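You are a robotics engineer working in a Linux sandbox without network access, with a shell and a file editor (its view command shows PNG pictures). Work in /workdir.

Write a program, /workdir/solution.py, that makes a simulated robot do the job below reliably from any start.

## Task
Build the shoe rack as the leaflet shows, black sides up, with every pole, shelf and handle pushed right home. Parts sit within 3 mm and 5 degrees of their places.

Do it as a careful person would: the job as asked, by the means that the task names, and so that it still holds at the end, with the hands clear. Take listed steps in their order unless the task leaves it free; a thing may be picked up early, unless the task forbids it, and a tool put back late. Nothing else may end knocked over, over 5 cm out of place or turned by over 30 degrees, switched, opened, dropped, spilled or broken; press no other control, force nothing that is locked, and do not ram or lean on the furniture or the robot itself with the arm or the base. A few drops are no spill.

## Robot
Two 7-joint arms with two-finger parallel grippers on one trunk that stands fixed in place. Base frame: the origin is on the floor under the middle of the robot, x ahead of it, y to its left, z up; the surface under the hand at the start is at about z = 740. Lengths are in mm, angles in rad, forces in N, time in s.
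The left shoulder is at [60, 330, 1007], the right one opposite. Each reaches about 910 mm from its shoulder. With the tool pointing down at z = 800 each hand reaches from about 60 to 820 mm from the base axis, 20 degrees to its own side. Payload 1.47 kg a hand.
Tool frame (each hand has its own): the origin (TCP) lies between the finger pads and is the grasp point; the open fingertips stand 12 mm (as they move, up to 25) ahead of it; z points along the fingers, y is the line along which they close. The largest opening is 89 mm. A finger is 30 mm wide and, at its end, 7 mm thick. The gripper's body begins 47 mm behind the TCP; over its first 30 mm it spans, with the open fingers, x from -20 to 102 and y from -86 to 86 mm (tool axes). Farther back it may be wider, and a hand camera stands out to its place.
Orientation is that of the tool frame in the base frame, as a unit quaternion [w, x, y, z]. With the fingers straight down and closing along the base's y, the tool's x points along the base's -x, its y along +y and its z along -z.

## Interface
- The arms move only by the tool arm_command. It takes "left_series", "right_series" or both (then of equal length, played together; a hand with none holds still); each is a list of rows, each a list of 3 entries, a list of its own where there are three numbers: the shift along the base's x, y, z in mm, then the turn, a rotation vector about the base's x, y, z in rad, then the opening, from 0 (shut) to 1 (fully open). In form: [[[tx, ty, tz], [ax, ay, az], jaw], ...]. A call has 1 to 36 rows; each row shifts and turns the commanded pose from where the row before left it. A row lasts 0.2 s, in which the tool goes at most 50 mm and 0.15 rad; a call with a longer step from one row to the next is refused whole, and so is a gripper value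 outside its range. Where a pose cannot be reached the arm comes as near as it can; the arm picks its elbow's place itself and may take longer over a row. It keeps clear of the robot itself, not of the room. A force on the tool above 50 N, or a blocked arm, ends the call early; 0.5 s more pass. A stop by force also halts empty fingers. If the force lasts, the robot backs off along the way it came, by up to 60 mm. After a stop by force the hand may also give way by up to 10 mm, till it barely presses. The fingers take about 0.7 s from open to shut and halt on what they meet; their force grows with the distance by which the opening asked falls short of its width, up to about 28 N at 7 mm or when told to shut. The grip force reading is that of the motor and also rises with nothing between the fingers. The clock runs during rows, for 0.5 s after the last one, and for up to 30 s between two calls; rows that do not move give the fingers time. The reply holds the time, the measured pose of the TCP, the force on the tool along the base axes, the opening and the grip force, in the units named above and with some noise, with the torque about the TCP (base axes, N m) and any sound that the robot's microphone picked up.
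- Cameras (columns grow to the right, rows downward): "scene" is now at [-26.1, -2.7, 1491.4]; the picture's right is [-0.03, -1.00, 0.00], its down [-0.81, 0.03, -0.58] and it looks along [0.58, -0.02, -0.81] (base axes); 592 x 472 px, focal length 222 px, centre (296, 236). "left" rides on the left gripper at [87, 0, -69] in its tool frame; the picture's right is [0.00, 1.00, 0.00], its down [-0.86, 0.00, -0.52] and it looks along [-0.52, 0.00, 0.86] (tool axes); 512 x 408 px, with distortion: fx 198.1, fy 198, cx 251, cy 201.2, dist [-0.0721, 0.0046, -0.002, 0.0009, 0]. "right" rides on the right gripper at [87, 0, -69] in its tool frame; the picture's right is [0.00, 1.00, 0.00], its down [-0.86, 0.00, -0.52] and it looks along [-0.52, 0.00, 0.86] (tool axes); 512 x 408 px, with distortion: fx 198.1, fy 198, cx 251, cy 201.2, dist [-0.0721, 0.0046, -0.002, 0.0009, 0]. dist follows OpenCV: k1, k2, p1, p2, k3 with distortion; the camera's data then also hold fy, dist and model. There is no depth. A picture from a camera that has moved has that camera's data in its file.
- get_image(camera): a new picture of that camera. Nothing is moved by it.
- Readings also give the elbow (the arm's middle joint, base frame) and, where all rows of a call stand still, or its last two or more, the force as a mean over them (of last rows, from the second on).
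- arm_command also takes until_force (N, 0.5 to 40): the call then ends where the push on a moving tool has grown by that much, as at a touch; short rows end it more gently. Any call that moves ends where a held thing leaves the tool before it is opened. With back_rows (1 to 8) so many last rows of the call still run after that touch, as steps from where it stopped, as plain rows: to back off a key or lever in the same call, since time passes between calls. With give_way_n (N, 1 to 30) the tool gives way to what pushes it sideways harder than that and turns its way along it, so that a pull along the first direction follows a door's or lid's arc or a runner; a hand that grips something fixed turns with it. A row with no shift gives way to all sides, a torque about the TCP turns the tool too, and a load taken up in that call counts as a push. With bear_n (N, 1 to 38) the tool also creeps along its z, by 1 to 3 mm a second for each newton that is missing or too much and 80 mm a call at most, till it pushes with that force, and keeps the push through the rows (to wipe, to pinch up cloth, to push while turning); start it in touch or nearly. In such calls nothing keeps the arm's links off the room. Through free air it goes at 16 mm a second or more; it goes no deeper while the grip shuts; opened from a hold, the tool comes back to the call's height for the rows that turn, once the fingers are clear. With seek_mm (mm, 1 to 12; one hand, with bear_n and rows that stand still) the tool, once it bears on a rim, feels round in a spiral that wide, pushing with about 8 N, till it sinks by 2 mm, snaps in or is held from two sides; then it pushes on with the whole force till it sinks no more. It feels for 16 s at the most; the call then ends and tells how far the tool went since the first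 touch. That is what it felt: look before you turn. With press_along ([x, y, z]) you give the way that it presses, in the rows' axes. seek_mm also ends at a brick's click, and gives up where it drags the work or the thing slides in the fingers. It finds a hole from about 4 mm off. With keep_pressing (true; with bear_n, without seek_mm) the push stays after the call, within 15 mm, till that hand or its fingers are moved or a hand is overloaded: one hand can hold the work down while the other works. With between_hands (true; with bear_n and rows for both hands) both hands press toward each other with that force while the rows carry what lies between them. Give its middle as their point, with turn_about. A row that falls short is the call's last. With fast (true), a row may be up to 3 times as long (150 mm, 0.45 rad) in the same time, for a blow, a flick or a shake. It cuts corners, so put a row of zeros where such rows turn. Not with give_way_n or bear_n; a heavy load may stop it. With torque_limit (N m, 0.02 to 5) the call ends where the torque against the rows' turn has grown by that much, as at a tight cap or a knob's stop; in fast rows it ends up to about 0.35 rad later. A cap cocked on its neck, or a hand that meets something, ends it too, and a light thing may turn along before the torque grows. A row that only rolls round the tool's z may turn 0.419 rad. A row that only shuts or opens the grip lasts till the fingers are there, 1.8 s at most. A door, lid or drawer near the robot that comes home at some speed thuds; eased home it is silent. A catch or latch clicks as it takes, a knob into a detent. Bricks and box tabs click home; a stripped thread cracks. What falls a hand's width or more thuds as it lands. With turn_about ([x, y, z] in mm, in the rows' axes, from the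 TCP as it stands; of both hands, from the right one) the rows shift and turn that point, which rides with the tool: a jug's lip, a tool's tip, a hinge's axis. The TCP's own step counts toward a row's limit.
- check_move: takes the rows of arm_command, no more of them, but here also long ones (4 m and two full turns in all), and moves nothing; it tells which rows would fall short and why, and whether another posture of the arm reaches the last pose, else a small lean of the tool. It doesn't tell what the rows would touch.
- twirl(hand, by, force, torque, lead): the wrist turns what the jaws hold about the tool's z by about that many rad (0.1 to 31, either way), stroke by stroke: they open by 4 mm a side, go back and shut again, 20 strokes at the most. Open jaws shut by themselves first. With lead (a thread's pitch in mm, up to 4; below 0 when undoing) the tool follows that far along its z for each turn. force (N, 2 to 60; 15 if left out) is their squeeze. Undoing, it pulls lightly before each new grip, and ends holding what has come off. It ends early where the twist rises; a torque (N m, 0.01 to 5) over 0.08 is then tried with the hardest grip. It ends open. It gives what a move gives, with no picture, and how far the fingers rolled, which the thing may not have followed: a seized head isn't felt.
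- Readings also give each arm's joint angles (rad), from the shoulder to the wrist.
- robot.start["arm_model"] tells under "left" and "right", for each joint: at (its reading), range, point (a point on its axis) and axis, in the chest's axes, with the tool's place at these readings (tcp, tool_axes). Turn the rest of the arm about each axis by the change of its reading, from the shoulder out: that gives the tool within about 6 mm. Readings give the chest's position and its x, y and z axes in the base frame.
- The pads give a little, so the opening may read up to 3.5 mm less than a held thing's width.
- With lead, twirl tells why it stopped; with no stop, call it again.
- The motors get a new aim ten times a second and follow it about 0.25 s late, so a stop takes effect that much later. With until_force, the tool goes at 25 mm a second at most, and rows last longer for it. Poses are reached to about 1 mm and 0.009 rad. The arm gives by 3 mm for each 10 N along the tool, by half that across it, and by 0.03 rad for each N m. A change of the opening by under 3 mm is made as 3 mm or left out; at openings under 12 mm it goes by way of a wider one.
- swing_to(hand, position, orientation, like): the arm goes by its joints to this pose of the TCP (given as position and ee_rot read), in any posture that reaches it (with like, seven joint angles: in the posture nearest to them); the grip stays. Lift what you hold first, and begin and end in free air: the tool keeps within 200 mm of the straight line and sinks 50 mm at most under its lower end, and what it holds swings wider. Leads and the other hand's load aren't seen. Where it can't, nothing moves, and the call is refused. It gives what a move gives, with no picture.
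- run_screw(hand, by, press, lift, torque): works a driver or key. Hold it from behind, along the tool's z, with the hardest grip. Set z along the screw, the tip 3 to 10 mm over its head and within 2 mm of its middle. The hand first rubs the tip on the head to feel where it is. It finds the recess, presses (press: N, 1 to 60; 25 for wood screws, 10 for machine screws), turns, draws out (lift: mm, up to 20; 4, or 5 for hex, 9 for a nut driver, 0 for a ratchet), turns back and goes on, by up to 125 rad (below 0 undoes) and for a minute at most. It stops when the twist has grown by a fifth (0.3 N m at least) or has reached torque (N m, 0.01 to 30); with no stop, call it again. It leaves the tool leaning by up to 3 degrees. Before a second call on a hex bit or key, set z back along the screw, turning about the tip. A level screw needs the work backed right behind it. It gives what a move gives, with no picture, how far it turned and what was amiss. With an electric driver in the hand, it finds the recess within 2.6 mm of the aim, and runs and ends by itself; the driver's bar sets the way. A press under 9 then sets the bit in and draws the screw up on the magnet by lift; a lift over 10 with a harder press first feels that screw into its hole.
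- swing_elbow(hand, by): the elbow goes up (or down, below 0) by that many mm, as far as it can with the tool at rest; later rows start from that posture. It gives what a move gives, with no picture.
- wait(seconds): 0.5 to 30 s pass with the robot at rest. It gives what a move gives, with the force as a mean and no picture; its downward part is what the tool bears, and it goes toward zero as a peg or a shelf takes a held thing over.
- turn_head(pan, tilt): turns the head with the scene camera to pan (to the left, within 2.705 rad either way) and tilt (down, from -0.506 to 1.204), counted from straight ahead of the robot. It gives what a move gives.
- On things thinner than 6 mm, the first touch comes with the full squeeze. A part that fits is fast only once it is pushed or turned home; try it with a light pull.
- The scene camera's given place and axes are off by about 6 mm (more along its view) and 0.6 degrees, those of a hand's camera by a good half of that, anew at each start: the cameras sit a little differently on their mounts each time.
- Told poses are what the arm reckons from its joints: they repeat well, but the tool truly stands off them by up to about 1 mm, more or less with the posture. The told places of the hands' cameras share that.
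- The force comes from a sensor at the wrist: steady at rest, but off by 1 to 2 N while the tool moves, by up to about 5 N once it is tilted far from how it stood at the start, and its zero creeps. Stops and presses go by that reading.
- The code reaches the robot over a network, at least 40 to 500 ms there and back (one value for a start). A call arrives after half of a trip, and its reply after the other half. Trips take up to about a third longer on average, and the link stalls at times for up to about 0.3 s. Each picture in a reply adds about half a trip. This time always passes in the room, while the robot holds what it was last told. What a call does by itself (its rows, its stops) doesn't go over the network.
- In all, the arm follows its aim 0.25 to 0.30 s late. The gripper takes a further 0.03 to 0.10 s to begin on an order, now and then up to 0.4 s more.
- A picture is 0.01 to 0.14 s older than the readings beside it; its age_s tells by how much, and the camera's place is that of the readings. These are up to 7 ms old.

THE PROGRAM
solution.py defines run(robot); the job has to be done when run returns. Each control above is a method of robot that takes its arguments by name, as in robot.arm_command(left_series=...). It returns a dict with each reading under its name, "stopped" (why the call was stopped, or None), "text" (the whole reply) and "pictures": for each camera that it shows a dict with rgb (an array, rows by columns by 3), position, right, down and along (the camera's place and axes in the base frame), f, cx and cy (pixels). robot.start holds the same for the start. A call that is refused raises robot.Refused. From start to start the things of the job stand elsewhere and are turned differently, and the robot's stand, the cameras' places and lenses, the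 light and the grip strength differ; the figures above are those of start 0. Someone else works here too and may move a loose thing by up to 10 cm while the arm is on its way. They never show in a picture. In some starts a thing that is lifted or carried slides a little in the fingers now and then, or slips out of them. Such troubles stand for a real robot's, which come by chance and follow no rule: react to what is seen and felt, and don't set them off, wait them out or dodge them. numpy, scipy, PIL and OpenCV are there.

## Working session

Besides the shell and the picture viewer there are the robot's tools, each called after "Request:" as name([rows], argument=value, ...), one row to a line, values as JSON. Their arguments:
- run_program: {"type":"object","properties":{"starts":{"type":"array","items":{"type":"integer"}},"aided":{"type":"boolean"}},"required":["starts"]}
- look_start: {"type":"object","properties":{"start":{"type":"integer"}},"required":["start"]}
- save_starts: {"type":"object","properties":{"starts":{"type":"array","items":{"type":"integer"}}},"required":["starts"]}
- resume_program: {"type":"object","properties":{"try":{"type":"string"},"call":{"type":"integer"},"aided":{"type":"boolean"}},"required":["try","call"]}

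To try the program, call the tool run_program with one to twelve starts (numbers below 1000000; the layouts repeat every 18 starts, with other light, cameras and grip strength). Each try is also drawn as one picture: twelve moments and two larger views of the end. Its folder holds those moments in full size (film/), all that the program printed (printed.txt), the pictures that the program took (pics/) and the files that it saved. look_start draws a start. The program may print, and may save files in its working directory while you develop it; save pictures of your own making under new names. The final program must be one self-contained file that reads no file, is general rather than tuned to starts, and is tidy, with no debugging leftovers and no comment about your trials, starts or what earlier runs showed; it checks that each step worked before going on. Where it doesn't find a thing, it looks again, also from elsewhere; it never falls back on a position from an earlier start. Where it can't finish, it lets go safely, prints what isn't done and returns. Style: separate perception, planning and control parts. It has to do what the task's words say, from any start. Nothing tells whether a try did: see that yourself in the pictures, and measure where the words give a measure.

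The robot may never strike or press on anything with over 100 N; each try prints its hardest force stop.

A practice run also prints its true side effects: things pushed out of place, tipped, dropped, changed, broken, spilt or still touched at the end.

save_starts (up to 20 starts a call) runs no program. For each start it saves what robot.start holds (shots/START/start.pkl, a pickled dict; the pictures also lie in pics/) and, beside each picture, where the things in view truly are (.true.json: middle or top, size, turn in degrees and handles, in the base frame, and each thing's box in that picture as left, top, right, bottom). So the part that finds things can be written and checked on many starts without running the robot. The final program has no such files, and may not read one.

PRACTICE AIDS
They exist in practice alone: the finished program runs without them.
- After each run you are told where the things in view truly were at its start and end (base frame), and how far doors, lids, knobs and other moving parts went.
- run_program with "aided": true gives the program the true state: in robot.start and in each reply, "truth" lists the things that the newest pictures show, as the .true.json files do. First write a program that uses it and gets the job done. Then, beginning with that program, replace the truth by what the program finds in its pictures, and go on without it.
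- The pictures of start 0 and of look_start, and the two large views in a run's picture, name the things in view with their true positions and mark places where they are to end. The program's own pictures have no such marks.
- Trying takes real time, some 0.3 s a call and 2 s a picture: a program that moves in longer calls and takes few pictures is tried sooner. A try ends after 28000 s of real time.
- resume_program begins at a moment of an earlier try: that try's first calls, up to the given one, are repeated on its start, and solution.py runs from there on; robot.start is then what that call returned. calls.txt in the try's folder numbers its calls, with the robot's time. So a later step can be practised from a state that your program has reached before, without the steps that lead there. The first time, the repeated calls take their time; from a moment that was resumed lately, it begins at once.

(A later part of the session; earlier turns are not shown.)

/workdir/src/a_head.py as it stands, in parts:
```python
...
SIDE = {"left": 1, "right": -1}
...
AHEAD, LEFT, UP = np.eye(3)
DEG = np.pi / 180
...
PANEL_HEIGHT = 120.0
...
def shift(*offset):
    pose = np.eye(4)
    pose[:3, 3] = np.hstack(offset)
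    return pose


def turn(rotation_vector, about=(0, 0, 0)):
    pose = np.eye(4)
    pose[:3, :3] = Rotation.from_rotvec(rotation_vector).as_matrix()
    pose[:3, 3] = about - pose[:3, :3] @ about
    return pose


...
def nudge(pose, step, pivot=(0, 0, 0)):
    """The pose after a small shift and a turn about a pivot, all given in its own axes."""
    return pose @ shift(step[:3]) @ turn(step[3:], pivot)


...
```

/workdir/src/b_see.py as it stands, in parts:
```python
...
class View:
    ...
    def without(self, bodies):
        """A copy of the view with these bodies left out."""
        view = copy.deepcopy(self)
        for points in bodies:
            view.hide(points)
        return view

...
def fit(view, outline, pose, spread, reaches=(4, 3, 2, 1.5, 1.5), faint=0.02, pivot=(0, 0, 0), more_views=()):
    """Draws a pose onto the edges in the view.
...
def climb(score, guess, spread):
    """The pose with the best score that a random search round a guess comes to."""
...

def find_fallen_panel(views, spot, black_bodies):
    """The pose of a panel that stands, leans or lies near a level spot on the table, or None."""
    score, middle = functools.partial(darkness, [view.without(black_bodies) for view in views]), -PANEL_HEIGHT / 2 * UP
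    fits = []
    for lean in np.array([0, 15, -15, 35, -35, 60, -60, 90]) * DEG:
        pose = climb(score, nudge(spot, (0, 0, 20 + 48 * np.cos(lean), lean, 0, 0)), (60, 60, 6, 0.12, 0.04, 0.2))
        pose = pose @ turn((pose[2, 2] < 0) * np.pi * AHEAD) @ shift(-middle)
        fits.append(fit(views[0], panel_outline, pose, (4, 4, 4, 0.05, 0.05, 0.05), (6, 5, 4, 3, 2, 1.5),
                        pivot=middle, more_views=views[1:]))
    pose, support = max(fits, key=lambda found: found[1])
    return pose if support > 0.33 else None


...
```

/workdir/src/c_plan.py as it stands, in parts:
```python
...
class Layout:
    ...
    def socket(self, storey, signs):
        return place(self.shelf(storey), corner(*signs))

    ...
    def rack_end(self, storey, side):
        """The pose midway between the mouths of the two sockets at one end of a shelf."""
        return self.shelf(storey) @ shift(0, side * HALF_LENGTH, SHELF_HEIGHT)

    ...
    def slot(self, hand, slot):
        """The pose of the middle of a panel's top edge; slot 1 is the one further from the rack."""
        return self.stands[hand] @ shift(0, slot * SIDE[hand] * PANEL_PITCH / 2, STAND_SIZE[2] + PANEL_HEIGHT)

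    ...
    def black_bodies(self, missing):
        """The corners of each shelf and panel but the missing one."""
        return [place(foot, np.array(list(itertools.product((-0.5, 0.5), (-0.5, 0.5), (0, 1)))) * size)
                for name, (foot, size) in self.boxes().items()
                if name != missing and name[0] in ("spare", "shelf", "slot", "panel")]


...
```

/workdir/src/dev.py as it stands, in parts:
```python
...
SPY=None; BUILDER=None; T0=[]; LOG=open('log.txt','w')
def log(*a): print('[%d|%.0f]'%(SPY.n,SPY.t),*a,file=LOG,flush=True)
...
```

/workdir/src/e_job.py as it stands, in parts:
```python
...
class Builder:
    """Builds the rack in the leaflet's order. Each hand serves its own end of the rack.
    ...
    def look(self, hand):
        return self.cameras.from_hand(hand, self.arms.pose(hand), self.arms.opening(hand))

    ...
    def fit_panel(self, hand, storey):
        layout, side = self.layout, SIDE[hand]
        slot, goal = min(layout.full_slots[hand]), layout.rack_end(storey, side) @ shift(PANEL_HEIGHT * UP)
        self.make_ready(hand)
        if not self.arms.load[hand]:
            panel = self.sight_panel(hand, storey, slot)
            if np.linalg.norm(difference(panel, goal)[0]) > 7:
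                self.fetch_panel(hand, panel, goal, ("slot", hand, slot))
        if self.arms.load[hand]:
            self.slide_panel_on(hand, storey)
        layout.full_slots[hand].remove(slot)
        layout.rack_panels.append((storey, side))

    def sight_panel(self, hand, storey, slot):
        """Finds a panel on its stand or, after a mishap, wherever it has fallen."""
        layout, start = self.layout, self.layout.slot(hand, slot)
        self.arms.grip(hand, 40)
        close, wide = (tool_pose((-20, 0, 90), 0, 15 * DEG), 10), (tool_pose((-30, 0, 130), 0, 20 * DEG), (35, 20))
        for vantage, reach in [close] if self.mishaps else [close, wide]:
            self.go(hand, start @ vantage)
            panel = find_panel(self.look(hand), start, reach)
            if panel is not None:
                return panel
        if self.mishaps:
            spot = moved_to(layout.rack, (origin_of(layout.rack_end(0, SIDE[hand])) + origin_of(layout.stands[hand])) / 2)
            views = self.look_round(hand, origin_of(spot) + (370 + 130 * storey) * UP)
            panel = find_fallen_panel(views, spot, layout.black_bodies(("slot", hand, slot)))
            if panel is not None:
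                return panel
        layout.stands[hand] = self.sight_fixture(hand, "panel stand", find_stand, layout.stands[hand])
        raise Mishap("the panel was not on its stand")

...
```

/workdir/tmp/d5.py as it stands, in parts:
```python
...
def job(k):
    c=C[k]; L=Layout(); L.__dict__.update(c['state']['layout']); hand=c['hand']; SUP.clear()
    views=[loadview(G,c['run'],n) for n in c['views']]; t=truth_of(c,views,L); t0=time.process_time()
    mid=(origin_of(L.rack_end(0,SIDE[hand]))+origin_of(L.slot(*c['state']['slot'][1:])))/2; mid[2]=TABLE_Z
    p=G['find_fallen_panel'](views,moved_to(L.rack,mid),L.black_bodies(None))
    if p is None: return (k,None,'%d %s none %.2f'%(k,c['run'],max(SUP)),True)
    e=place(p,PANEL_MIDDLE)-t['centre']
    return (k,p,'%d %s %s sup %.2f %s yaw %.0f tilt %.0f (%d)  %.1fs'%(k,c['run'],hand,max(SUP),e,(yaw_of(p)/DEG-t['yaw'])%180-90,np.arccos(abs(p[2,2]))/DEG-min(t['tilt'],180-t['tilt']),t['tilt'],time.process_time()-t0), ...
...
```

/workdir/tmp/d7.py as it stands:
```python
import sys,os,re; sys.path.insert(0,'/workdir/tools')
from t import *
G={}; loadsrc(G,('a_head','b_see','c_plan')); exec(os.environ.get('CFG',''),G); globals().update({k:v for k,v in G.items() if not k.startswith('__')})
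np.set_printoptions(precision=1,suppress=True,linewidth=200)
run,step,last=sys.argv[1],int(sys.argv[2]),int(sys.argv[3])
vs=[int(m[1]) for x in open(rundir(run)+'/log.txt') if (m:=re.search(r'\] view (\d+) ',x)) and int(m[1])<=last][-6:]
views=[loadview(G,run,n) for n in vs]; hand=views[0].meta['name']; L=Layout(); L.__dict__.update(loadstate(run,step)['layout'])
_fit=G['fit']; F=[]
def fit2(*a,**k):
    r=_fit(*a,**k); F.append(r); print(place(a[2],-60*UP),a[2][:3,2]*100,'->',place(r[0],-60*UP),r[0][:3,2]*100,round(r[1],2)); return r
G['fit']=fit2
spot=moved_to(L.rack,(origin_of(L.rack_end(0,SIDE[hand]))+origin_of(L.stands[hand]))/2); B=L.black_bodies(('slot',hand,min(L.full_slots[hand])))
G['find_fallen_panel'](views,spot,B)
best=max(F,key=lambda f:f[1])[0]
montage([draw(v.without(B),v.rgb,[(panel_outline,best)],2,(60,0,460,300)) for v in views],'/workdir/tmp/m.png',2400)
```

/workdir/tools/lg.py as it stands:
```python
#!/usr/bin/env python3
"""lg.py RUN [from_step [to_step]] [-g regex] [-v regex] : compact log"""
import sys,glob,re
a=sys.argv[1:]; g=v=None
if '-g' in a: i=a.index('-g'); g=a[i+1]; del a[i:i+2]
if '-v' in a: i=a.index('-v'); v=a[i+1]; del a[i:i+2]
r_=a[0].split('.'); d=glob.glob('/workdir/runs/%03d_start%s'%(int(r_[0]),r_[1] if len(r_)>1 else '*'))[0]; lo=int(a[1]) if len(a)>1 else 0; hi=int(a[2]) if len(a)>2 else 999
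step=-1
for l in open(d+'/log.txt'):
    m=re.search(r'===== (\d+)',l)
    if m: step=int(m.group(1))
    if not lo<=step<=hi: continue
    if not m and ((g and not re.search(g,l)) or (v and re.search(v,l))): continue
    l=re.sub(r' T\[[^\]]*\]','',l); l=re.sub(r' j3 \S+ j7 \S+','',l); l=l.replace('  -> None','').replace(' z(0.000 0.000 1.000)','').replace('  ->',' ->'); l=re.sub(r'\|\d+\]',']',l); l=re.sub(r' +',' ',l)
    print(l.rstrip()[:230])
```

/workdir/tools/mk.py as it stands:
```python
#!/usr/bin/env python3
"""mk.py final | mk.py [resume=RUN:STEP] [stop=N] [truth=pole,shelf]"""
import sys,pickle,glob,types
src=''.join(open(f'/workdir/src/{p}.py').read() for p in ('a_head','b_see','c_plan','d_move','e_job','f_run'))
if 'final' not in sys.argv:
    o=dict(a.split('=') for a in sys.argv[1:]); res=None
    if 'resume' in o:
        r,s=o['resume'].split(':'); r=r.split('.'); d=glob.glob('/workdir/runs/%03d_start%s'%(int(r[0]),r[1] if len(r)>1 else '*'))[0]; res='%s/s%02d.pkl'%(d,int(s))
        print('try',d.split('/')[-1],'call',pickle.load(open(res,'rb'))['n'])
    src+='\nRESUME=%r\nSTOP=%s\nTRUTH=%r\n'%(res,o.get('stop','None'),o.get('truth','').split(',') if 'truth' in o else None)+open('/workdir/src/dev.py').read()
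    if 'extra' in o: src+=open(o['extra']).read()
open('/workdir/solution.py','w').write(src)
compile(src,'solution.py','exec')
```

```bash
cd /workdir; for r in 84 85 86 87 88 89 90 91 92 94 95; do [ -d runs/066_start$r ] && { echo == $r; python3 tools/lg.py 66.$r -g 'EXC|DROP|fallen' | cut -c1-160; }; done; ls runs | grep 066
```

```text
== 84
[0] ===== 0 finding the parts
[3] ===== 1 checking the left camera
[29] ===== 2 checking the right camera
[55] ===== 3 front left pole on shelf 1
[90] ===== 4 rear left pole on shelf 1
[125] ===== 5 front right pole on shelf 1
[158] ===== 6 rear right pole on shelf 1
[189] ===== 7 right panel on shelf 1
[203] DROP 0 False 9 13
[205] EXC Slip('test drop slide 9/13')
[205] ===== 7 right panel on shelf 1
[223] find_fallen_panel -> <498.5 -137.4 905.3 y-0.54 z(-0.000 -0.002 1.000)>
[223] ===== 8 left panel on shelf 1
[237] DROP 0 False 1 13
[239] EXC Slip('test drop slide 1/13')
[239] ===== 8 left panel on shelf 1
[257] find_fallen_panel -> <552.6 283.3 859.0 y-6.33 z(-0.005 0.002 1.000)>
[273] ===== 9 shelf 2
[361] ===== 10 front left pole on shelf 2
[397] ===== 11 rear left pole on shelf 2
[428] ===== 12 front right pole on shelf 2
[462] ===== 13 rear right pole on shelf 2
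[495] ===== 14 right panel on shelf 2
[506] DROP 1 True 2 7
[508] EXC Slip('test drop route 2/7')
[508] ===== 14 right panel on shelf 2
[529] ===== 15 left panel on shelf 2
[542] DROP 1 False 6 13
[544] EXC Slip('test drop slide 6/13')
[544] ===== 15 left panel on shelf 2
[562] find_fallen_panel
[564] EXC Mishap('the panel was not on its stand')
[564] ===== 15 left panel on shelf 2
[582] find_fallen_panel
[584] EXC Mishap('the panel was not on its stand')
[584] ===== 15 left panel on shelf 2
[602] find_fallen_panel
[604] EXC Mishap('the panel was not on its stand')
[604] ===== 15 left panel on shelf 2
[623] find_fallen_panel
[625] EXC Mishap('the panel was not on its stand')
[625] ===== 15 left panel on shelf 2
[643] find_fallen_panel
[645] EXC Mishap('the panel was not on its stand')
[645] ===== 15 left panel on shelf 2
[663] find_fallen_panel
[665] EXC Mishap('the panel was not on its stand')
== 85
[0] ===== 0 finding the parts
[3] ===== 1 checking the left camera
[30] ===== 2 checking the right camera
[56] ===== 3 front left pole on shelf 1
[89] ===== 4 rear left pole on shelf 1
[120] ===== 5 front right pole on shelf 1
[160] ===== 6 rear right pole on shelf 1
[190] ===== 7 right panel on shelf 1
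[201] DROP 0 False 8 13
[203] EXC Slip('test drop slide 8/13')
[203] ===== 7 right panel on shelf 1
[222] find_fallen_panel -> <501.3 -236.1 905.6 y-3.06 z(-0.002 -0.004 1.000)>
[222] ===== 8 left panel on shelf 1
[233] DROP 0 True 0 2
[235] EXC Slip('test drop route 0/2')
[235] ===== 8 left panel on shelf 1
[253] find_fallen_panel -> <470.2 171.6 854.2 y-11.92 z(-0.077 -0.379 0.922)>
[268] ===== 9 shelf 2
[359] ===== 10 front left pole on shelf 2
[390] ===== 11 rear left pole on shelf 2
[425] ===== 12 front right pole on shelf 2
[462] ===== 13 rear right pole on shelf 2
[494] ===== 14 right panel on shelf 2
[506] DROP 1 True 0 11
[508] EXC Slip('test drop route 0/11')
[508] ===== 14 right panel on shelf 2
[528] ===== 15 left panel on shelf 2
[538] DROP 1 True 5 7
[540] EXC Slip('test drop route 5/7')
[540] ===== 15 left panel on shelf 2
[559] find_fallen_panel -> <571.4 262.3 792.1 y-51.86 z(-0.730 -0.574 0.373)>
[568] EXC Mishap('the panel did not come between the fingers')
[568] ===== 15 left panel on shelf 2
[589] find_fallen_panel -> <572.1 262.5 791.7 y-51.96 z(-0.729 -0.575 0.371)>
[599] EXC Mishap('the panel did not come between the fingers')
[599] ===== 15 left panel on shelf 2
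[622] find_fallen_panel -> <573.6 263.8 791.7 y-52.12 z(-0.737 -0.575 0.356)>
[630] EXC Mishap('the panel did not come between the fingers')
[630] ===== 15 left panel on shelf 2
[651] find_fallen_panel -> <574.5 265.2 790.8 y-52.34 z(-0.741 -0.573 0.350)>
[660] EXC Mishap('the panel did not come between the fingers')
[660] ===== 15 left panel on shelf 2
[682] find_fallen_panel -> <575.8 266.5 788.5 y-52.60 z(-0.743 -0.572 0.346)>
[691] EXC Mishap('the panel did not come between the fingers')
[691] ===== 15 left panel on shelf 2
[713] find_fallen_panel -> <576.3 267.7 790.0 y-52.85 z(-0.749 -0.569 0.339)>
[722] EXC Mishap('the panel did not come between the fingers')
== 86
[0] ===== 0 finding the parts
[3] ===== 1 checking the left camera
[30] ===== 2 checking the right camera
[58] ===== 3 front left pole on shelf 1
[90] ===== 4 rear left pole on shelf 1
[125] ===== 5 front right pole on shelf 1
[157] ===== 6 rear right pole on shelf 1
[187] ===== 7 right panel on shelf 1
[195] DROP 0 True 1 2
[197] EXC Slip('test drop route 1/2')
[197] ===== 7 right panel on shelf 1
[216] find_fallen_panel -> <468.3 -131.0 865.0 y-7.56 z(-0.025 0.193 0.981)>
[229] ===== 8 left panel on shelf 1
[240] DROP 0 True 2 5
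[242] EXC Slip('test drop route 2/5')
[242] ===== 8 left panel on shelf 1
[262] ===== 9 shelf 2
[354] ===== 10 front left pole on shelf 2
[387] ===== 11 rear left pole on shelf 2
[419] ===== 12 front right pole on shelf 2
[454] ===== 13 rear right pole on shelf 2
[489] ===== 14 right panel on shelf 2
[498] EXC Slip('the part slipped out of the right hand')
[498] ===== 14 right panel on shelf 2
[506] DROP 1 True 5 7
[508] EXC Slip('test drop route 5/7')
[508] ===== 14 right panel on shelf 2
[526] find_fallen_panel
[528] EXC Mishap('the panel was not on its stand')
[528] ===== 14 right panel on shelf 2
[547] find_fallen_panel
[549] EXC Mishap('the panel was not on its stand')
[549] ===== 14 right panel on shelf 2
[568] find_fallen_panel
[571] EXC Mishap('the panel was not on its stand')
[571] ===== 14 right panel on shelf 2
[590] find_fallen_panel
[593] EXC Mishap('the panel was not on its stand')
[593] ===== 14 right panel on shelf 2
[612] find_fallen_panel
[615] EXC Mishap('the panel was not on its stand')
== 87
[0] ===== 0 finding the parts
[3] ===== 1 checking the left camera
[30] ===== 2 checking the right camera
[58] ===== 3 front left pole on shelf 1
[96] ===== 4 rear left pole on shelf 1
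[130] ===== 5 front right pole on shelf 1
[162] ===== 6 rear right pole on shelf 1
[196] ===== 7 right panel on shelf 1
[205] DROP 0 True 0 3
[207] EXC Slip('test drop route 0/3')
[207] ===== 7 right panel on shelf 1
[227] find_fallen_panel -> <526.3 -228.7 796.3 y2.89 z(0.041 -0.927 0.373)>
[227] EXC Mishap('the panel lies where the hand cannot get at it')
[227] ===== 7 right panel on shelf 1
[246] find_fallen_panel -> <526.3 -228.9 795.9 y2.76 z(0.040 -0.927 0.372)>
[246] EXC Mishap('the panel lies where the hand cannot get at it')
[246] ===== 7 right panel on shelf 1
[265] find_fallen_panel -> <526.1 -229.1 795.5 y2.81 z(0.039 -0.927 0.372)>
[265] EXC Mishap('the panel lies where the hand cannot get at it')
[265] ===== 7 right panel on shelf 1
[285] find_fallen_panel -> <524.7 -229.1 795.6 y2.64 z(0.031 -0.928 0.372)>
[285] EXC Mishap('the panel lies where the hand cannot get at it')
[285] ===== 7 right panel on shelf 1
[305] find_fallen_panel -> <524.8 -228.5 794.7 y2.62 z(0.029 -0.929 0.368)>
[305] EXC Mishap('the panel lies where the hand cannot get at it')
[305] ===== 7 right panel on shelf 1
[324] find_fallen_panel -> <525.8 -228.8 794.3 y2.78 z(0.036 -0.930 0.367)>
[324] EXC Mishap('the panel lies where the hand cannot get at it')
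== 88
[0] ===== 0 finding the parts
[3] ===== 1 checking the left camera
[29] ===== 2 checking the right camera
[55] ===== 3 front left pole on shelf 1
[92] ===== 4 rear left pole on shelf 1
[122] ===== 5 front right pole on shelf 1
[155] ===== 6 rear right pole on shelf 1
[188] ===== 7 right panel on shelf 1
[197] DROP 0 True 1 2
[199] EXC Slip('test drop route 1/2')
[199] ===== 7 right panel on shelf 1
[218] ===== 8 left panel on shelf 1
[231] EXC Slip('the part slipped out of the left hand')
[231] ===== 8 left panel on shelf 1
[242] DROP 0 False 4 14
[244] EXC Slip('test drop slide 4/14')
[244] ===== 8 left panel on shelf 1
[263] find_fallen_panel -> <450.2 279.4 830.3 y1.05 z(0.002 0.725 0.688)>
[263] EXC Mishap('the panel lies where the hand cannot get at it')
[263] ===== 8 left panel on shelf 1
[282] find_fallen_panel -> <450.4 279.4 830.3 y1.02 z(0.008 0.729 0.685)>
[282] EXC Mishap('the panel lies where the hand cannot get at it')
[282] ===== 8 left panel on shelf 1
[301] find_fallen_panel -> <449.8 279.3 830.3 y1.16 z(0.001 0.724 0.690)>
[301] EXC Mishap('the panel lies where the hand cannot get at it')
[301] ===== 8 left panel on shelf 1
[320] find_fallen_panel -> <449.9 279.0 829.5 y1.03 z(0.002 0.729 0.685)>
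[320] EXC Mishap('the panel lies where the hand cannot get at it')
[320] ===== 8 left panel on shelf 1
[340] find_fallen_panel -> <449.9 279.3 830.1 y1.04 z(0.002 0.729 0.684)>
[340] EXC Mishap('the panel lies where the hand cannot get at it')
== 89
[0] ===== 0 finding the parts
[3] ===== 1 checking the left camera
[31] ===== 2 checking the right camera
[58] ===== 3 front left pole on shelf 1
[94] ===== 4 rear left pole on shelf 1
[125] ===== 5 front right pole on shelf 1
[160] ===== 6 rear right pole on shelf 1
[188] ===== 7 right panel on shelf 1
[199] DROP 0 False 12 13
[201] EXC Slip('test drop slide 12/13')
[201] ===== 7 right panel on shelf 1
[219] find_fallen_panel -> <530.0 -321.6 905.1 y0.11 z(-0.006 -0.004 1.000)>
[219] ===== 8 left panel on shelf 1
[230] DROP 0 True 0 2
[232] EXC Slip('test drop route 0/2')
[232] ===== 8 left panel on shelf 1
[252] ===== 9 shelf 2
[343] ===== 10 front left pole on shelf 2
[380] ===== 11 rear left pole on shelf 2
[412] ===== 12 front right pole on shelf 2
[444] EXC Mishap('the part was not under the fingers that were to press it')
[444] ===== 12 front right pole on shelf 2
[452] EXC Mishap('the part was not under the fingers that were to press it')
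[452] ===== 12 front right pole on shelf 2
[460] EXC Mishap('the part was not under the fingers that were to press it')
[460] ===== 12 front right pole on shelf 2
[469] EXC Mishap('the part was not under the fingers that were to press it')
[469] ===== 12 front right pole on shelf 2
[478] EXC Mishap('the part was not under the fingers that were to press it')
[478] ===== 12 front right pole on shelf 2
[487] EXC Mishap('the part was not under the fingers that were to press it')
[487] ===== 12 front right pole on shelf 2
[496] EXC Mishap('the part was not under the fingers that were to press it')
== 90
[0] ===== 0 finding the parts
[3] ===== 1 checking the left camera
[29] ===== 2 checking the right camera
[54] ===== 3 front left pole on shelf 1
[89] ===== 4 rear left pole on shelf 1
[119] ===== 5 front right pole on shelf 1
[153] ===== 6 rear right pole on shelf 1
[188] ===== 7 right panel on shelf 1
[199] DROP 0 False 6 13
[201] EXC Slip('test drop slide 6/13')
[201] ===== 7 right panel on shelf 1
[219] find_fallen_panel -> <462.3 -240.6 905.9 y-0.42 z(-0.002 -0.004 1.000)>
[219] ===== 8 left panel on shelf 1
[230] DROP 0 True 0 3
[232] EXC Slip('test drop route 0/3')
[232] ===== 8 left panel on shelf 1
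[250] find_fallen_panel -> <532.3 160.6 847.1 y11.44 z(0.028 -0.669 0.742)>
[269] ===== 9 shelf 2
[360] ===== 10 front left pole on shelf 2
[394] ===== 11 rear left pole on shelf 2
[425] ===== 12 front right pole on shelf 2
[461] ===== 13 rear right pole on shelf 2
[491] ===== 14 right panel on shelf 2
[503] DROP 1 True 5 7
[505] EXC Slip('test drop route 5/7')
[505] ===== 14 right panel on shelf 2
[524] find_fallen_panel -> <516.4 -306.8 780.1 y1.54 z(-0.027 1.000 0.011)>
[524] EXC Mishap('the panel lies where the hand cannot get at it')
[524] ===== 14 right panel on shelf 2
[542] find_fallen_panel -> <515.9 -306.5 780.7 y1.78 z(-0.031 0.999 0.016)>
[542] EXC Mishap('the panel lies where the hand cannot get at it')
[542] ===== 14 right panel on shelf 2
[561] find_fallen_panel -> <519.6 -425.9 778.6 y1.76 z(0.031 -0.999 -0.014)>
[561] EXC Mishap('the panel lies where the hand cannot get at it')
[561] ===== 14 right panel on shelf 2
[579] find_fallen_panel -> <519.4 -426.6 780.9 y1.48 z(0.026 -1.000 0.005)>
[579] EXC Mishap('the panel lies where the hand cannot get at it')
[579] ===== 14 right panel on shelf 2
[597] find_fallen_panel -> <519.3 -426.6 778.5 y1.58 z(0.028 -1.000 -0.014)>
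[597] EXC Mishap('the panel lies where the hand cannot get at it')
[597] ===== 14 right panel on shelf 2
[616] find_fallen_panel -> <519.6 -426.4 777.8 y1.60 z(0.028 -0.999 -0.017)>
[616] EXC Mishap('the panel lies where the hand cannot get at it')
== 91
[0] ===== 0 finding the parts
[3] ===== 1 checking the left camera
[29] ===== 2 checking the right camera
[55] ===== 3 front left pole on shelf 1
[90] ===== 4 rear left pole on shelf 1
[118] ===== 5 front right pole on shelf 1
[157] ===== 6 rear right pole on shelf 1
[192] ===== 7 right panel on shelf 1
[204] DROP 0 True 0 4
[206] EXC Slip('test drop route 0/4')
[206] ===== 7 right panel on shelf 1
[225] find_fallen_panel -> <609.5 -202.0 820.9 y-15.67 z(0.207 0.797 0.568)>
[243] ===== 8 left panel on shelf 1
[253] DROP 0 True 1 2
[255] EXC Slip('test drop route 1/2')
[255] ===== 8 left panel on shelf 1
[274] find_fallen_panel
[276] EXC Mishap('the panel was not on its stand')
[276] ===== 8 left panel on shelf 1
[294] find_fallen_panel
[296] EXC Mishap('the panel was not on its stand')
[296] ===== 8 left panel on shelf 1
[315] find_fallen_panel
[317] EXC Mishap('the panel was not on its stand')
[317] ===== 8 left panel on shelf 1
[335] find_fallen_panel
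[337] EXC Mishap('the panel was not on its stand')
[337] ===== 8 left panel on shelf 1
[355] find_fallen_panel
[357] EXC Mishap('the panel was not on its stand')
[357] ===== 8 left panel on shelf 1
[376] find_fallen_panel
[379] EXC Mishap('the panel was not on its stand')
== 92
[0] ===== 0 finding the parts
[3] ===== 1 checking the left camera
[30] ===== 2 checking the right camera
[55] ===== 3 front left pole on shelf 1
[93] ===== 4 rear left pole on shelf 1
[127] ===== 5 front right pole on shelf 1
[165] ===== 6 rear right pole on shelf 1
[199] ===== 7 right panel on shelf 1
[208] DROP 0 True 2 4
[210] EXC Slip('test drop route 2/4')
[210] ===== 7 right panel on shelf 1
[229] find_fallen_panel -> <478.2 -348.9 883.6 y-4.76 z(-0.138 -0.103 0.985)>
[243] ===== 8 left panel on shelf 1
[253] DROP 0 True 1 4
[255] EXC Slip('test drop route 1/4')
[255] ===== 8 left panel on shelf 1
[275] EXC Miss('the panel did not slide down the poles')
[275] ===== 8 left panel on shelf 1
[280] EXC Miss('the panel did not slide down the poles')
[280] ===== 8 left panel on shelf 1
[288] ===== 9 shelf 2
[373] ===== 10 front left pole on shelf 2
[411] ===== 11 rear left pole on shelf 2
[449] ===== 12 front right pole on shelf 2
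[485] ===== 13 rear right pole on shelf 2
[517] ===== 14 right panel on shelf 2
[526] DROP 1 True 3 7
[528] EXC Slip('test drop route 3/7')
[528] ===== 14 right panel on shelf 2
[546] find_fallen_panel -> <564.2 -360.0 873.0 y-2.77 z(-0.002 -0.003 1.000)>
[565] ===== 15 left panel on shelf 2
[581] DROP 1 False 6 13
[583] EXC Slip('test drop slide 6/13')
[583] ===== 15 left panel on shelf 2
[602] find_fallen_panel -> <503.9 240.2 807.7 y-4.60 z(0.079 0.854 0.514)>
[619] EXC Miss('the panel did not slide down the poles')
[619] ===== 15 left panel on shelf 2
[627] EXC Miss('the panel did not slide down the poles')
[627] ===== 15 left panel on shelf 2
[636] EXC Miss('the panel did not slide down the poles')
[636] ===== 15 left panel on shelf 2
[645] EXC Miss('the panel did not slide down the poles')
[645] ===== 15 left panel on shelf 2
== 94
[0] ===== 0 finding the parts
[3] ===== 1 checking the left camera
[30] ===== 2 checking the right camera
[56] ===== 3 front left pole on shelf 1
[91] ===== 4 rear left pole on shelf 1
[123] ===== 5 front right pole on shelf 1
[157] ===== 6 rear right pole on shelf 1
[191] ===== 7 right panel on shelf 1
[202] DROP 0 False 1 13
[204] EXC Slip('test drop slide 1/13')
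[204] ===== 7 right panel on shelf 1
[222] find_fallen_panel -> <461.8 -271.1 859.4 y-0.29 z(-0.006 -0.006 1.000)>
[237] ===== 8 left panel on shelf 1
[247] DROP 0 True 0 2
[249] EXC Slip('test drop route 0/2')
[249] ===== 8 left panel on shelf 1
[273] ===== 9 shelf 2
[361] ===== 10 front left pole on shelf 2
[401] ===== 11 rear left pole on shelf 2
[432] ===== 12 front right pole on shelf 2
[467] ===== 13 rear right pole on shelf 2
[497] ===== 14 right panel on shelf 2
[508] DROP 1 True 6 7
[510] EXC Slip('test drop route 6/7')
[510] ===== 14 right panel on shelf 2
[529] find_fallen_panel -> <494.7 -391.3 769.2 y6.91 z(0.123 -0.992 -0.027)>
[529] EXC Mishap('the panel lies where the hand cannot get at it')
[529] ===== 14 right panel on shelf 2
[547] find_fallen_panel -> <494.7 -391.0 769.6 y6.82 z(0.121 -0.992 -0.023)>
[547] EXC Mishap('the panel lies where the hand cannot get at it')
[547] ===== 14 right panel on shelf 2
[565] find_fallen_panel -> <494.6 -391.4 771.2 y6.52 z(0.114 -0.993 -0.009)>
[565] EXC Mishap('the panel lies where the hand cannot get at it')
[565] ===== 14 right panel on shelf 2
[583] find_fallen_panel
[592] EXC Mishap('the panel stand was not found')
[592] ===== 14 right panel on shelf 2
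[612] find_fallen_panel -> <494.0 -390.5 768.8 y6.42 z(0.116 -0.993 -0.036)>
[612] EXC Mishap('the panel lies where the hand cannot get at it')
[612] ===== 14 right panel on shelf 2
[630] find_fallen_panel -> <495.2 -391.7 771.1 y6.93 z(0.122 -0.992 -0.012)>
[630] EXC Mishap('the panel lies where the hand cannot get at it')
== 95
[0] ===== 0 finding the parts
[3] ===== 1 checking the left camera
[28] ===== 2 checking the right camera
[53] ===== 3 front left pole on shelf 1
[91] ===== 4 rear left pole on shelf 1
[123] ===== 5 front right pole on shelf 1
[158] ===== 6 rear right pole on shelf 1
[194] ===== 7 right panel on shelf 1
[203] DROP 0 True 2 4
[205] EXC Slip('test drop route 2/4')
[205] ===== 7 right panel on shelf 1
[222] ===== 8 left panel on shelf 1
[235] DROP 0 True 1 6
[237] EXC Slip('test drop route 1/6')
[237] ===== 8 left panel on shelf 1
[254] ===== 9 shelf 2
[340] ===== 10 front left pole on shelf 2
[370] ===== 11 rear left pole on shelf 2
[402] ===== 12 front right pole on shelf 2
[438] ===== 13 rear right pole on shelf 2
[467] ===== 14 right panel on shelf 2
[476] DROP 1 True 2 7
[478] EXC Slip('test drop route 2/7')
[478] ===== 14 right panel on shelf 2
[496] find_fallen_panel -> <489.9 -314.9 872.3 y3.54 z(-0.001 -0.010 1.000)>
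[509] ===== 15 left panel on shelf 2
[521] DROP 1 True 1 7
[523] EXC Slip('test drop route 1/7')
[523] ===== 15 left panel on shelf 2
[542] find_fallen_panel -> <532.8 301.4 779.5 y-7.17 z(-0.119 -0.955 0.272)>
[542] EXC Mishap('the panel lies where the hand cannot get at it')
[542] ===== 15 left panel on shelf 2
[560] find_fallen_panel -> <533.5 301.4 779.2 y-7.20 z(-0.119 -0.955 0.273)>
[560] EXC Mishap('the panel lies where the hand cannot get at it')
[560] ===== 15 left panel on shelf 2
[579] find_fallen_panel -> <533.1 301.5 779.3 y-7.12 z(-0.118 -0.956 0.270)>
[579] EXC Mishap('the panel lies where the hand cannot get at it')
[579] ===== 15 left panel on shelf 2
[597] find_fallen_panel -> <533.1 301.5 780.4 y-7.15 z(-0.117 -0.955 0.273)>
[597] EXC Mishap('the panel lies where the hand cannot get at it')
[597] ===== 15 left panel on shelf 2
[615] find_fallen_panel -> <533.3 301.3 779.1 y-7.20 z(-0.118 -0.955 0.272)>
[615] EXC Mishap('the panel lies where the hand cannot get at it')
[615] ===== 15 left panel on shelf 2
[633] find_fallen_panel -> <533.9 301.5 780.0 y-7.04 z(-0.115 -0.952 0.283)>
[633] EXC Mishap('the panel lies where the hand cannot get at it')
066_start84
066_start85
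066_start86
066_start87
066_start88
066_start89
066_start90
066_start91
066_start92
066_start94
066_start95
066_start97
```

```bash
cd /workdir; python3 - <<'E'
p='src/b_see.py'; s=open(p).read()
def rep(a,b):
    global s
    assert s.count(a)==1,(s.count(a),a); s=s.replace(a,b)
rep('''def find_fallen_panel(views, spot, black_bodies):
    """The pose of a panel that stands, leans or lies near a level spot on the table, or None."""
    score, middle = functools.partial(darkness, [view.without(black_bodies) for view in views]), -PANEL_HEIGHT / 2 * UP
    fits = []
    for lean in np.array([0, 15, -15, 35, -35, 60, -60, 90]) * DEG:
        pose = climb(score, nudge(spot, (0, 0, 20 + 48 * np.cos(lean), lean, 0, 0)), (60, 60, 6, 0.12, 0.04, 0.2))
        pose = pose @ turn((pose[2, 2] < 0) * np.pi * AHEAD) @ shift(-middle)
        fits.append(fit(views[0], panel_outline, pose, (4, 4, 4, 0.05, 0.05, 0.05), (6, 5, 4, 3, 2, 1.5),
                        pivot=middle, more_views=views[1:]))
    pose, support = max(fits, key=lambda found: found[1])
    return pose if support > 0.33 else None
''','''def find_fallen_panel(views, spot, black_bodies, likely):
    """The pose of a panel that stands, leans or lies near a level spot on the table or near a likely pose, or None."""
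    score, middle = functools.partial(darkness, [view.without(black_bodies) for view in views]), -PANEL_HEIGHT / 2 * UP

    def fitted(pose):
        return fit(views[0], panel_outline, pose, (4, 4, 4, 0.05, 0.05, 0.05), (6, 5, 4, 3, 2, 1.5),
                   pivot=middle, more_views=views[1:])

    fits = [fitted(pose) for pose in likely]
    for lean in np.array([0, 15, -15, 35, -35, 60, -60, 90]) * DEG:
        pose = climb(score, nudge(spot, (0, 0, 20 + 48 * np.cos(lean), lean, 0, 0)), (60, 60, 6, 0.12, 0.04, 0.2))
        fits.append(fitted(pose @ turn((pose[2, 2] < 0) * np.pi * AHEAD) @ shift(-middle)))
    best, _ = max(fits, key=lambda found: found[1])
    fits += [fitted(best @ turn(lean * DEG * AHEAD, middle)) for lean in (0, 12, -12)]
    pose, support = max(fits, key=lambda found: found[1])
    return pose if support > 0.33 else None
''')
open(p,'w').write(s)
p='src/e_job.py'; s=open(p).read()
rep("panel = self.sight_panel(hand, storey, slot)","panel = self.sight_panel(hand, storey, slot, goal)")
rep("def sight_panel(self, hand, storey, slot):","def sight_panel(self, hand, storey, slot, goal):")
rep("""layout.black_bodies(("slot", hand, slot)))""","""layout.black_bodies(("slot", hand, slot)), [start, goal])""")
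open(p,'w').write(s)
p='tmp/d7.py'; s=open(p).read()
rep("G['find_fallen_panel'](views,spot,B)","G['find_fallen_panel'](views,spot,B,[L.slot(hand,min(L.full_slots[hand])),L.rack_end(L.top_level,SIDE[hand])@shift(120*UP)])")
open(p,'w').write(s)
p='tmp/d5.py'; s=open(p).read()
rep("L.black_bodies(None))","L.black_bodies(None),[L.slot(*c['state']['slot'][1:])])")
open(p,'w').write(s)
E
export OMP_NUM_THREADS=1; python3 tmp/d7.py 66.84 15 562 | cut -c1-140| sort -k1,1 | awk '{print $NF}' | tr '\n' ' '; echo; python3 tmp/d7.py 66.91 8 274 | tail -4;  python3 tmp/d7.py 66.86 14 526 | tail -13; python3 tmp/d5.py
```

```text
0.42 0.42 0.16 0.18 0.16 0.19 0.17 0.13 0.19 0.18 0.16 0.15 0.15 
[539.7 167.7 751.8] [-7.3 99.7  0.6] -> [540.7 168.1 754. ] [-5.  99.5 -8.7] 0.2
[550.4 212.  800.8] [ -2.  -26.   96.5] -> [550.2 211.9 801.7] [ -3.  -24.5  96.9] 0.25
[550.4 212.  800.8] [ -0.2 -45.4  89.1] -> [549.2 212.7 803.2] [  2.5 -38.5  92.3] 0.19
[550.4 212.  800.8] [-3.7 -5.4 99.8] -> [546.5 216.3 809.1] [ -1.4 -20.3  97.9] 0.36
[ 484.8 -232.8  812. ] [  0.   0. 100.] -> [ 487.4 -234.   814.5] [-0.  15.4 98.8] 0.17
[ 463.2 -119.  1017. ] [  0.   0. 100.] -> [ 461.9 -121.9 1017.9] [-4.4  0.9 99.9] 0.14
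[ 473.3 -135.3  811.1] [-8.1 -0.8 99.7] -> [ 473.9 -133.4  812.1] [ -1.8   0.3 100. ] 0.21
[482.  -52.4 833. ] [-13.5 -45.9  87.8] -> [481.1 -50.  834.1] [-10.9 -44.2  89. ] 0.14
[472.8 -48.7 845.5] [42.9 30.3 85.1] -> [474.9 -54.5 852.6] [44.8 29.  84.6] 0.13
[ 503.8 -335.2  804.2] [  2.6 -70.8  70.6] -> [ 506.1 -338.5  806.9] [ -2.5 -69.2  72.1] 0.21
[473.9 -76.9 783.6] [24.4 69.9 67.2] -> [478.5 -77.7 780.6] [22.4 69.5 68.3] 0.16
[479.4 -69.6 829.9] [ -8.7 -76.   64.4] -> [480.8 -70.4 829.7] [-16.6 -78.3  60. ] 0.19
[479.5 -33.2 830. ] [52.4 30.6 79.5] -> [479.5 -31.6 829. ] [50.7 30.3 80.7] 0.11
[474.1 -67.8 766.8] [28.2 94.9 13.9] -> [481.  -66.2 761.1] [29.4 95.1  9.4] 0.15
[ 473.9 -133.4  812.1] [ -1.8   0.3 100. ] -> [ 472.7 -132.4  815. ] [  1.7  -0.9 100. ] 0.2
[ 473.9 -133.4  812.1] [-12.2 -17.7  97.7] -> [ 472.6 -129.6  811.2] [ -9.  -14.   98.6] 0.16
[ 473.9 -133.4  812.1] [ 8.6 18.4 97.9] -> [ 470.2 -133.4  816.3] [11.8  8.5 98.9] 0.17
1 54.84 left sup 0.44 [ 0.6 -0.8 -2.5] yaw 0 tilt 0 (17)  6.2s
29 55.102 left sup 0.46 [ 0.9 -0.3 -4.5] yaw -89 tilt -1 (90)  6.0s
30 55.103 none 0.21
31 55.103 none 0.24
37 55.106 left sup 0.47 [ 1.8 -0.3 -4.1] yaw 1 tilt 0 (10)  5.9s
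39 55.99 left sup 0.44 [ 0.5  0.1 -3.4] yaw -89 tilt -1 (90)  5.9s
```

```bash
cd /workdir; cat > tmp/x_lean2.py <<'E'

_ins=Builder.insert_pole
def insert_pole(self, hand, storey, signs):
    _ins(self,hand,storey,signs); layout=self.layout; socket=layout.socket(storey,signs)
    self.look(hand); near = lambda kind, p: min([t for t in SPY.truth if t['name'].endswith(kind)], key=lambda t: np.linalg.norm(t['centre'] - p))
    t = near('pole', socket + 70 * UP)
    log('LEAN', 0, storey, signs[0], signs[1], t['tilt'], *np.round((t['centre'] - socket) @ layout.rack[:3, :3], 1))
Builder.insert_pole=insert_pole
E
python3 tools/mk.py extra=tmp/x_lean2.py; cat tools/lg.py
```

```text
#!/usr/bin/env python3
"""lg.py RUN [from_step [to_step]] [-g regex] [-v regex] : compact log"""
import sys,glob,re
a=sys.argv[1:]; g=v=None
if '-g' in a: i=a.index('-g'); g=a[i+1]; del a[i:i+2]
if '-v' in a: i=a.index('-v'); v=a[i+1]; del a[i:i+2]
r_=a[0].split('.'); d=glob.glob('/workdir/runs/%03d_start%s'%(int(r_[0]),r_[1] if len(r_)>1 else '*'))[0]; lo=int(a[1]) if len(a)>1 else 0; hi=int(a[2]) if len(a)>2 else 999
step=-1
for l in open(d+'/log.txt'):
    m=re.search(r'===== (\d+)',l)
    if m: step=int(m.group(1))
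    if not lo<=step<=hi: continue
    if not m and ((g and not re.search(g,l)) or (v and re.search(v,l))): continue
    l=re.sub(r' T\[[^\]]*\]','',l); l=re.sub(r' j3 \S+ j7 \S+','',l); l=l.replace('  -> None','').replace(' z(0.000 0.000 1.000)','').replace('  ->',' ->'); l=re.sub(r'\|\d+\]',']',l); l=re.sub(r' +',' ',l)
    print(l.rstrip()[:230])
```

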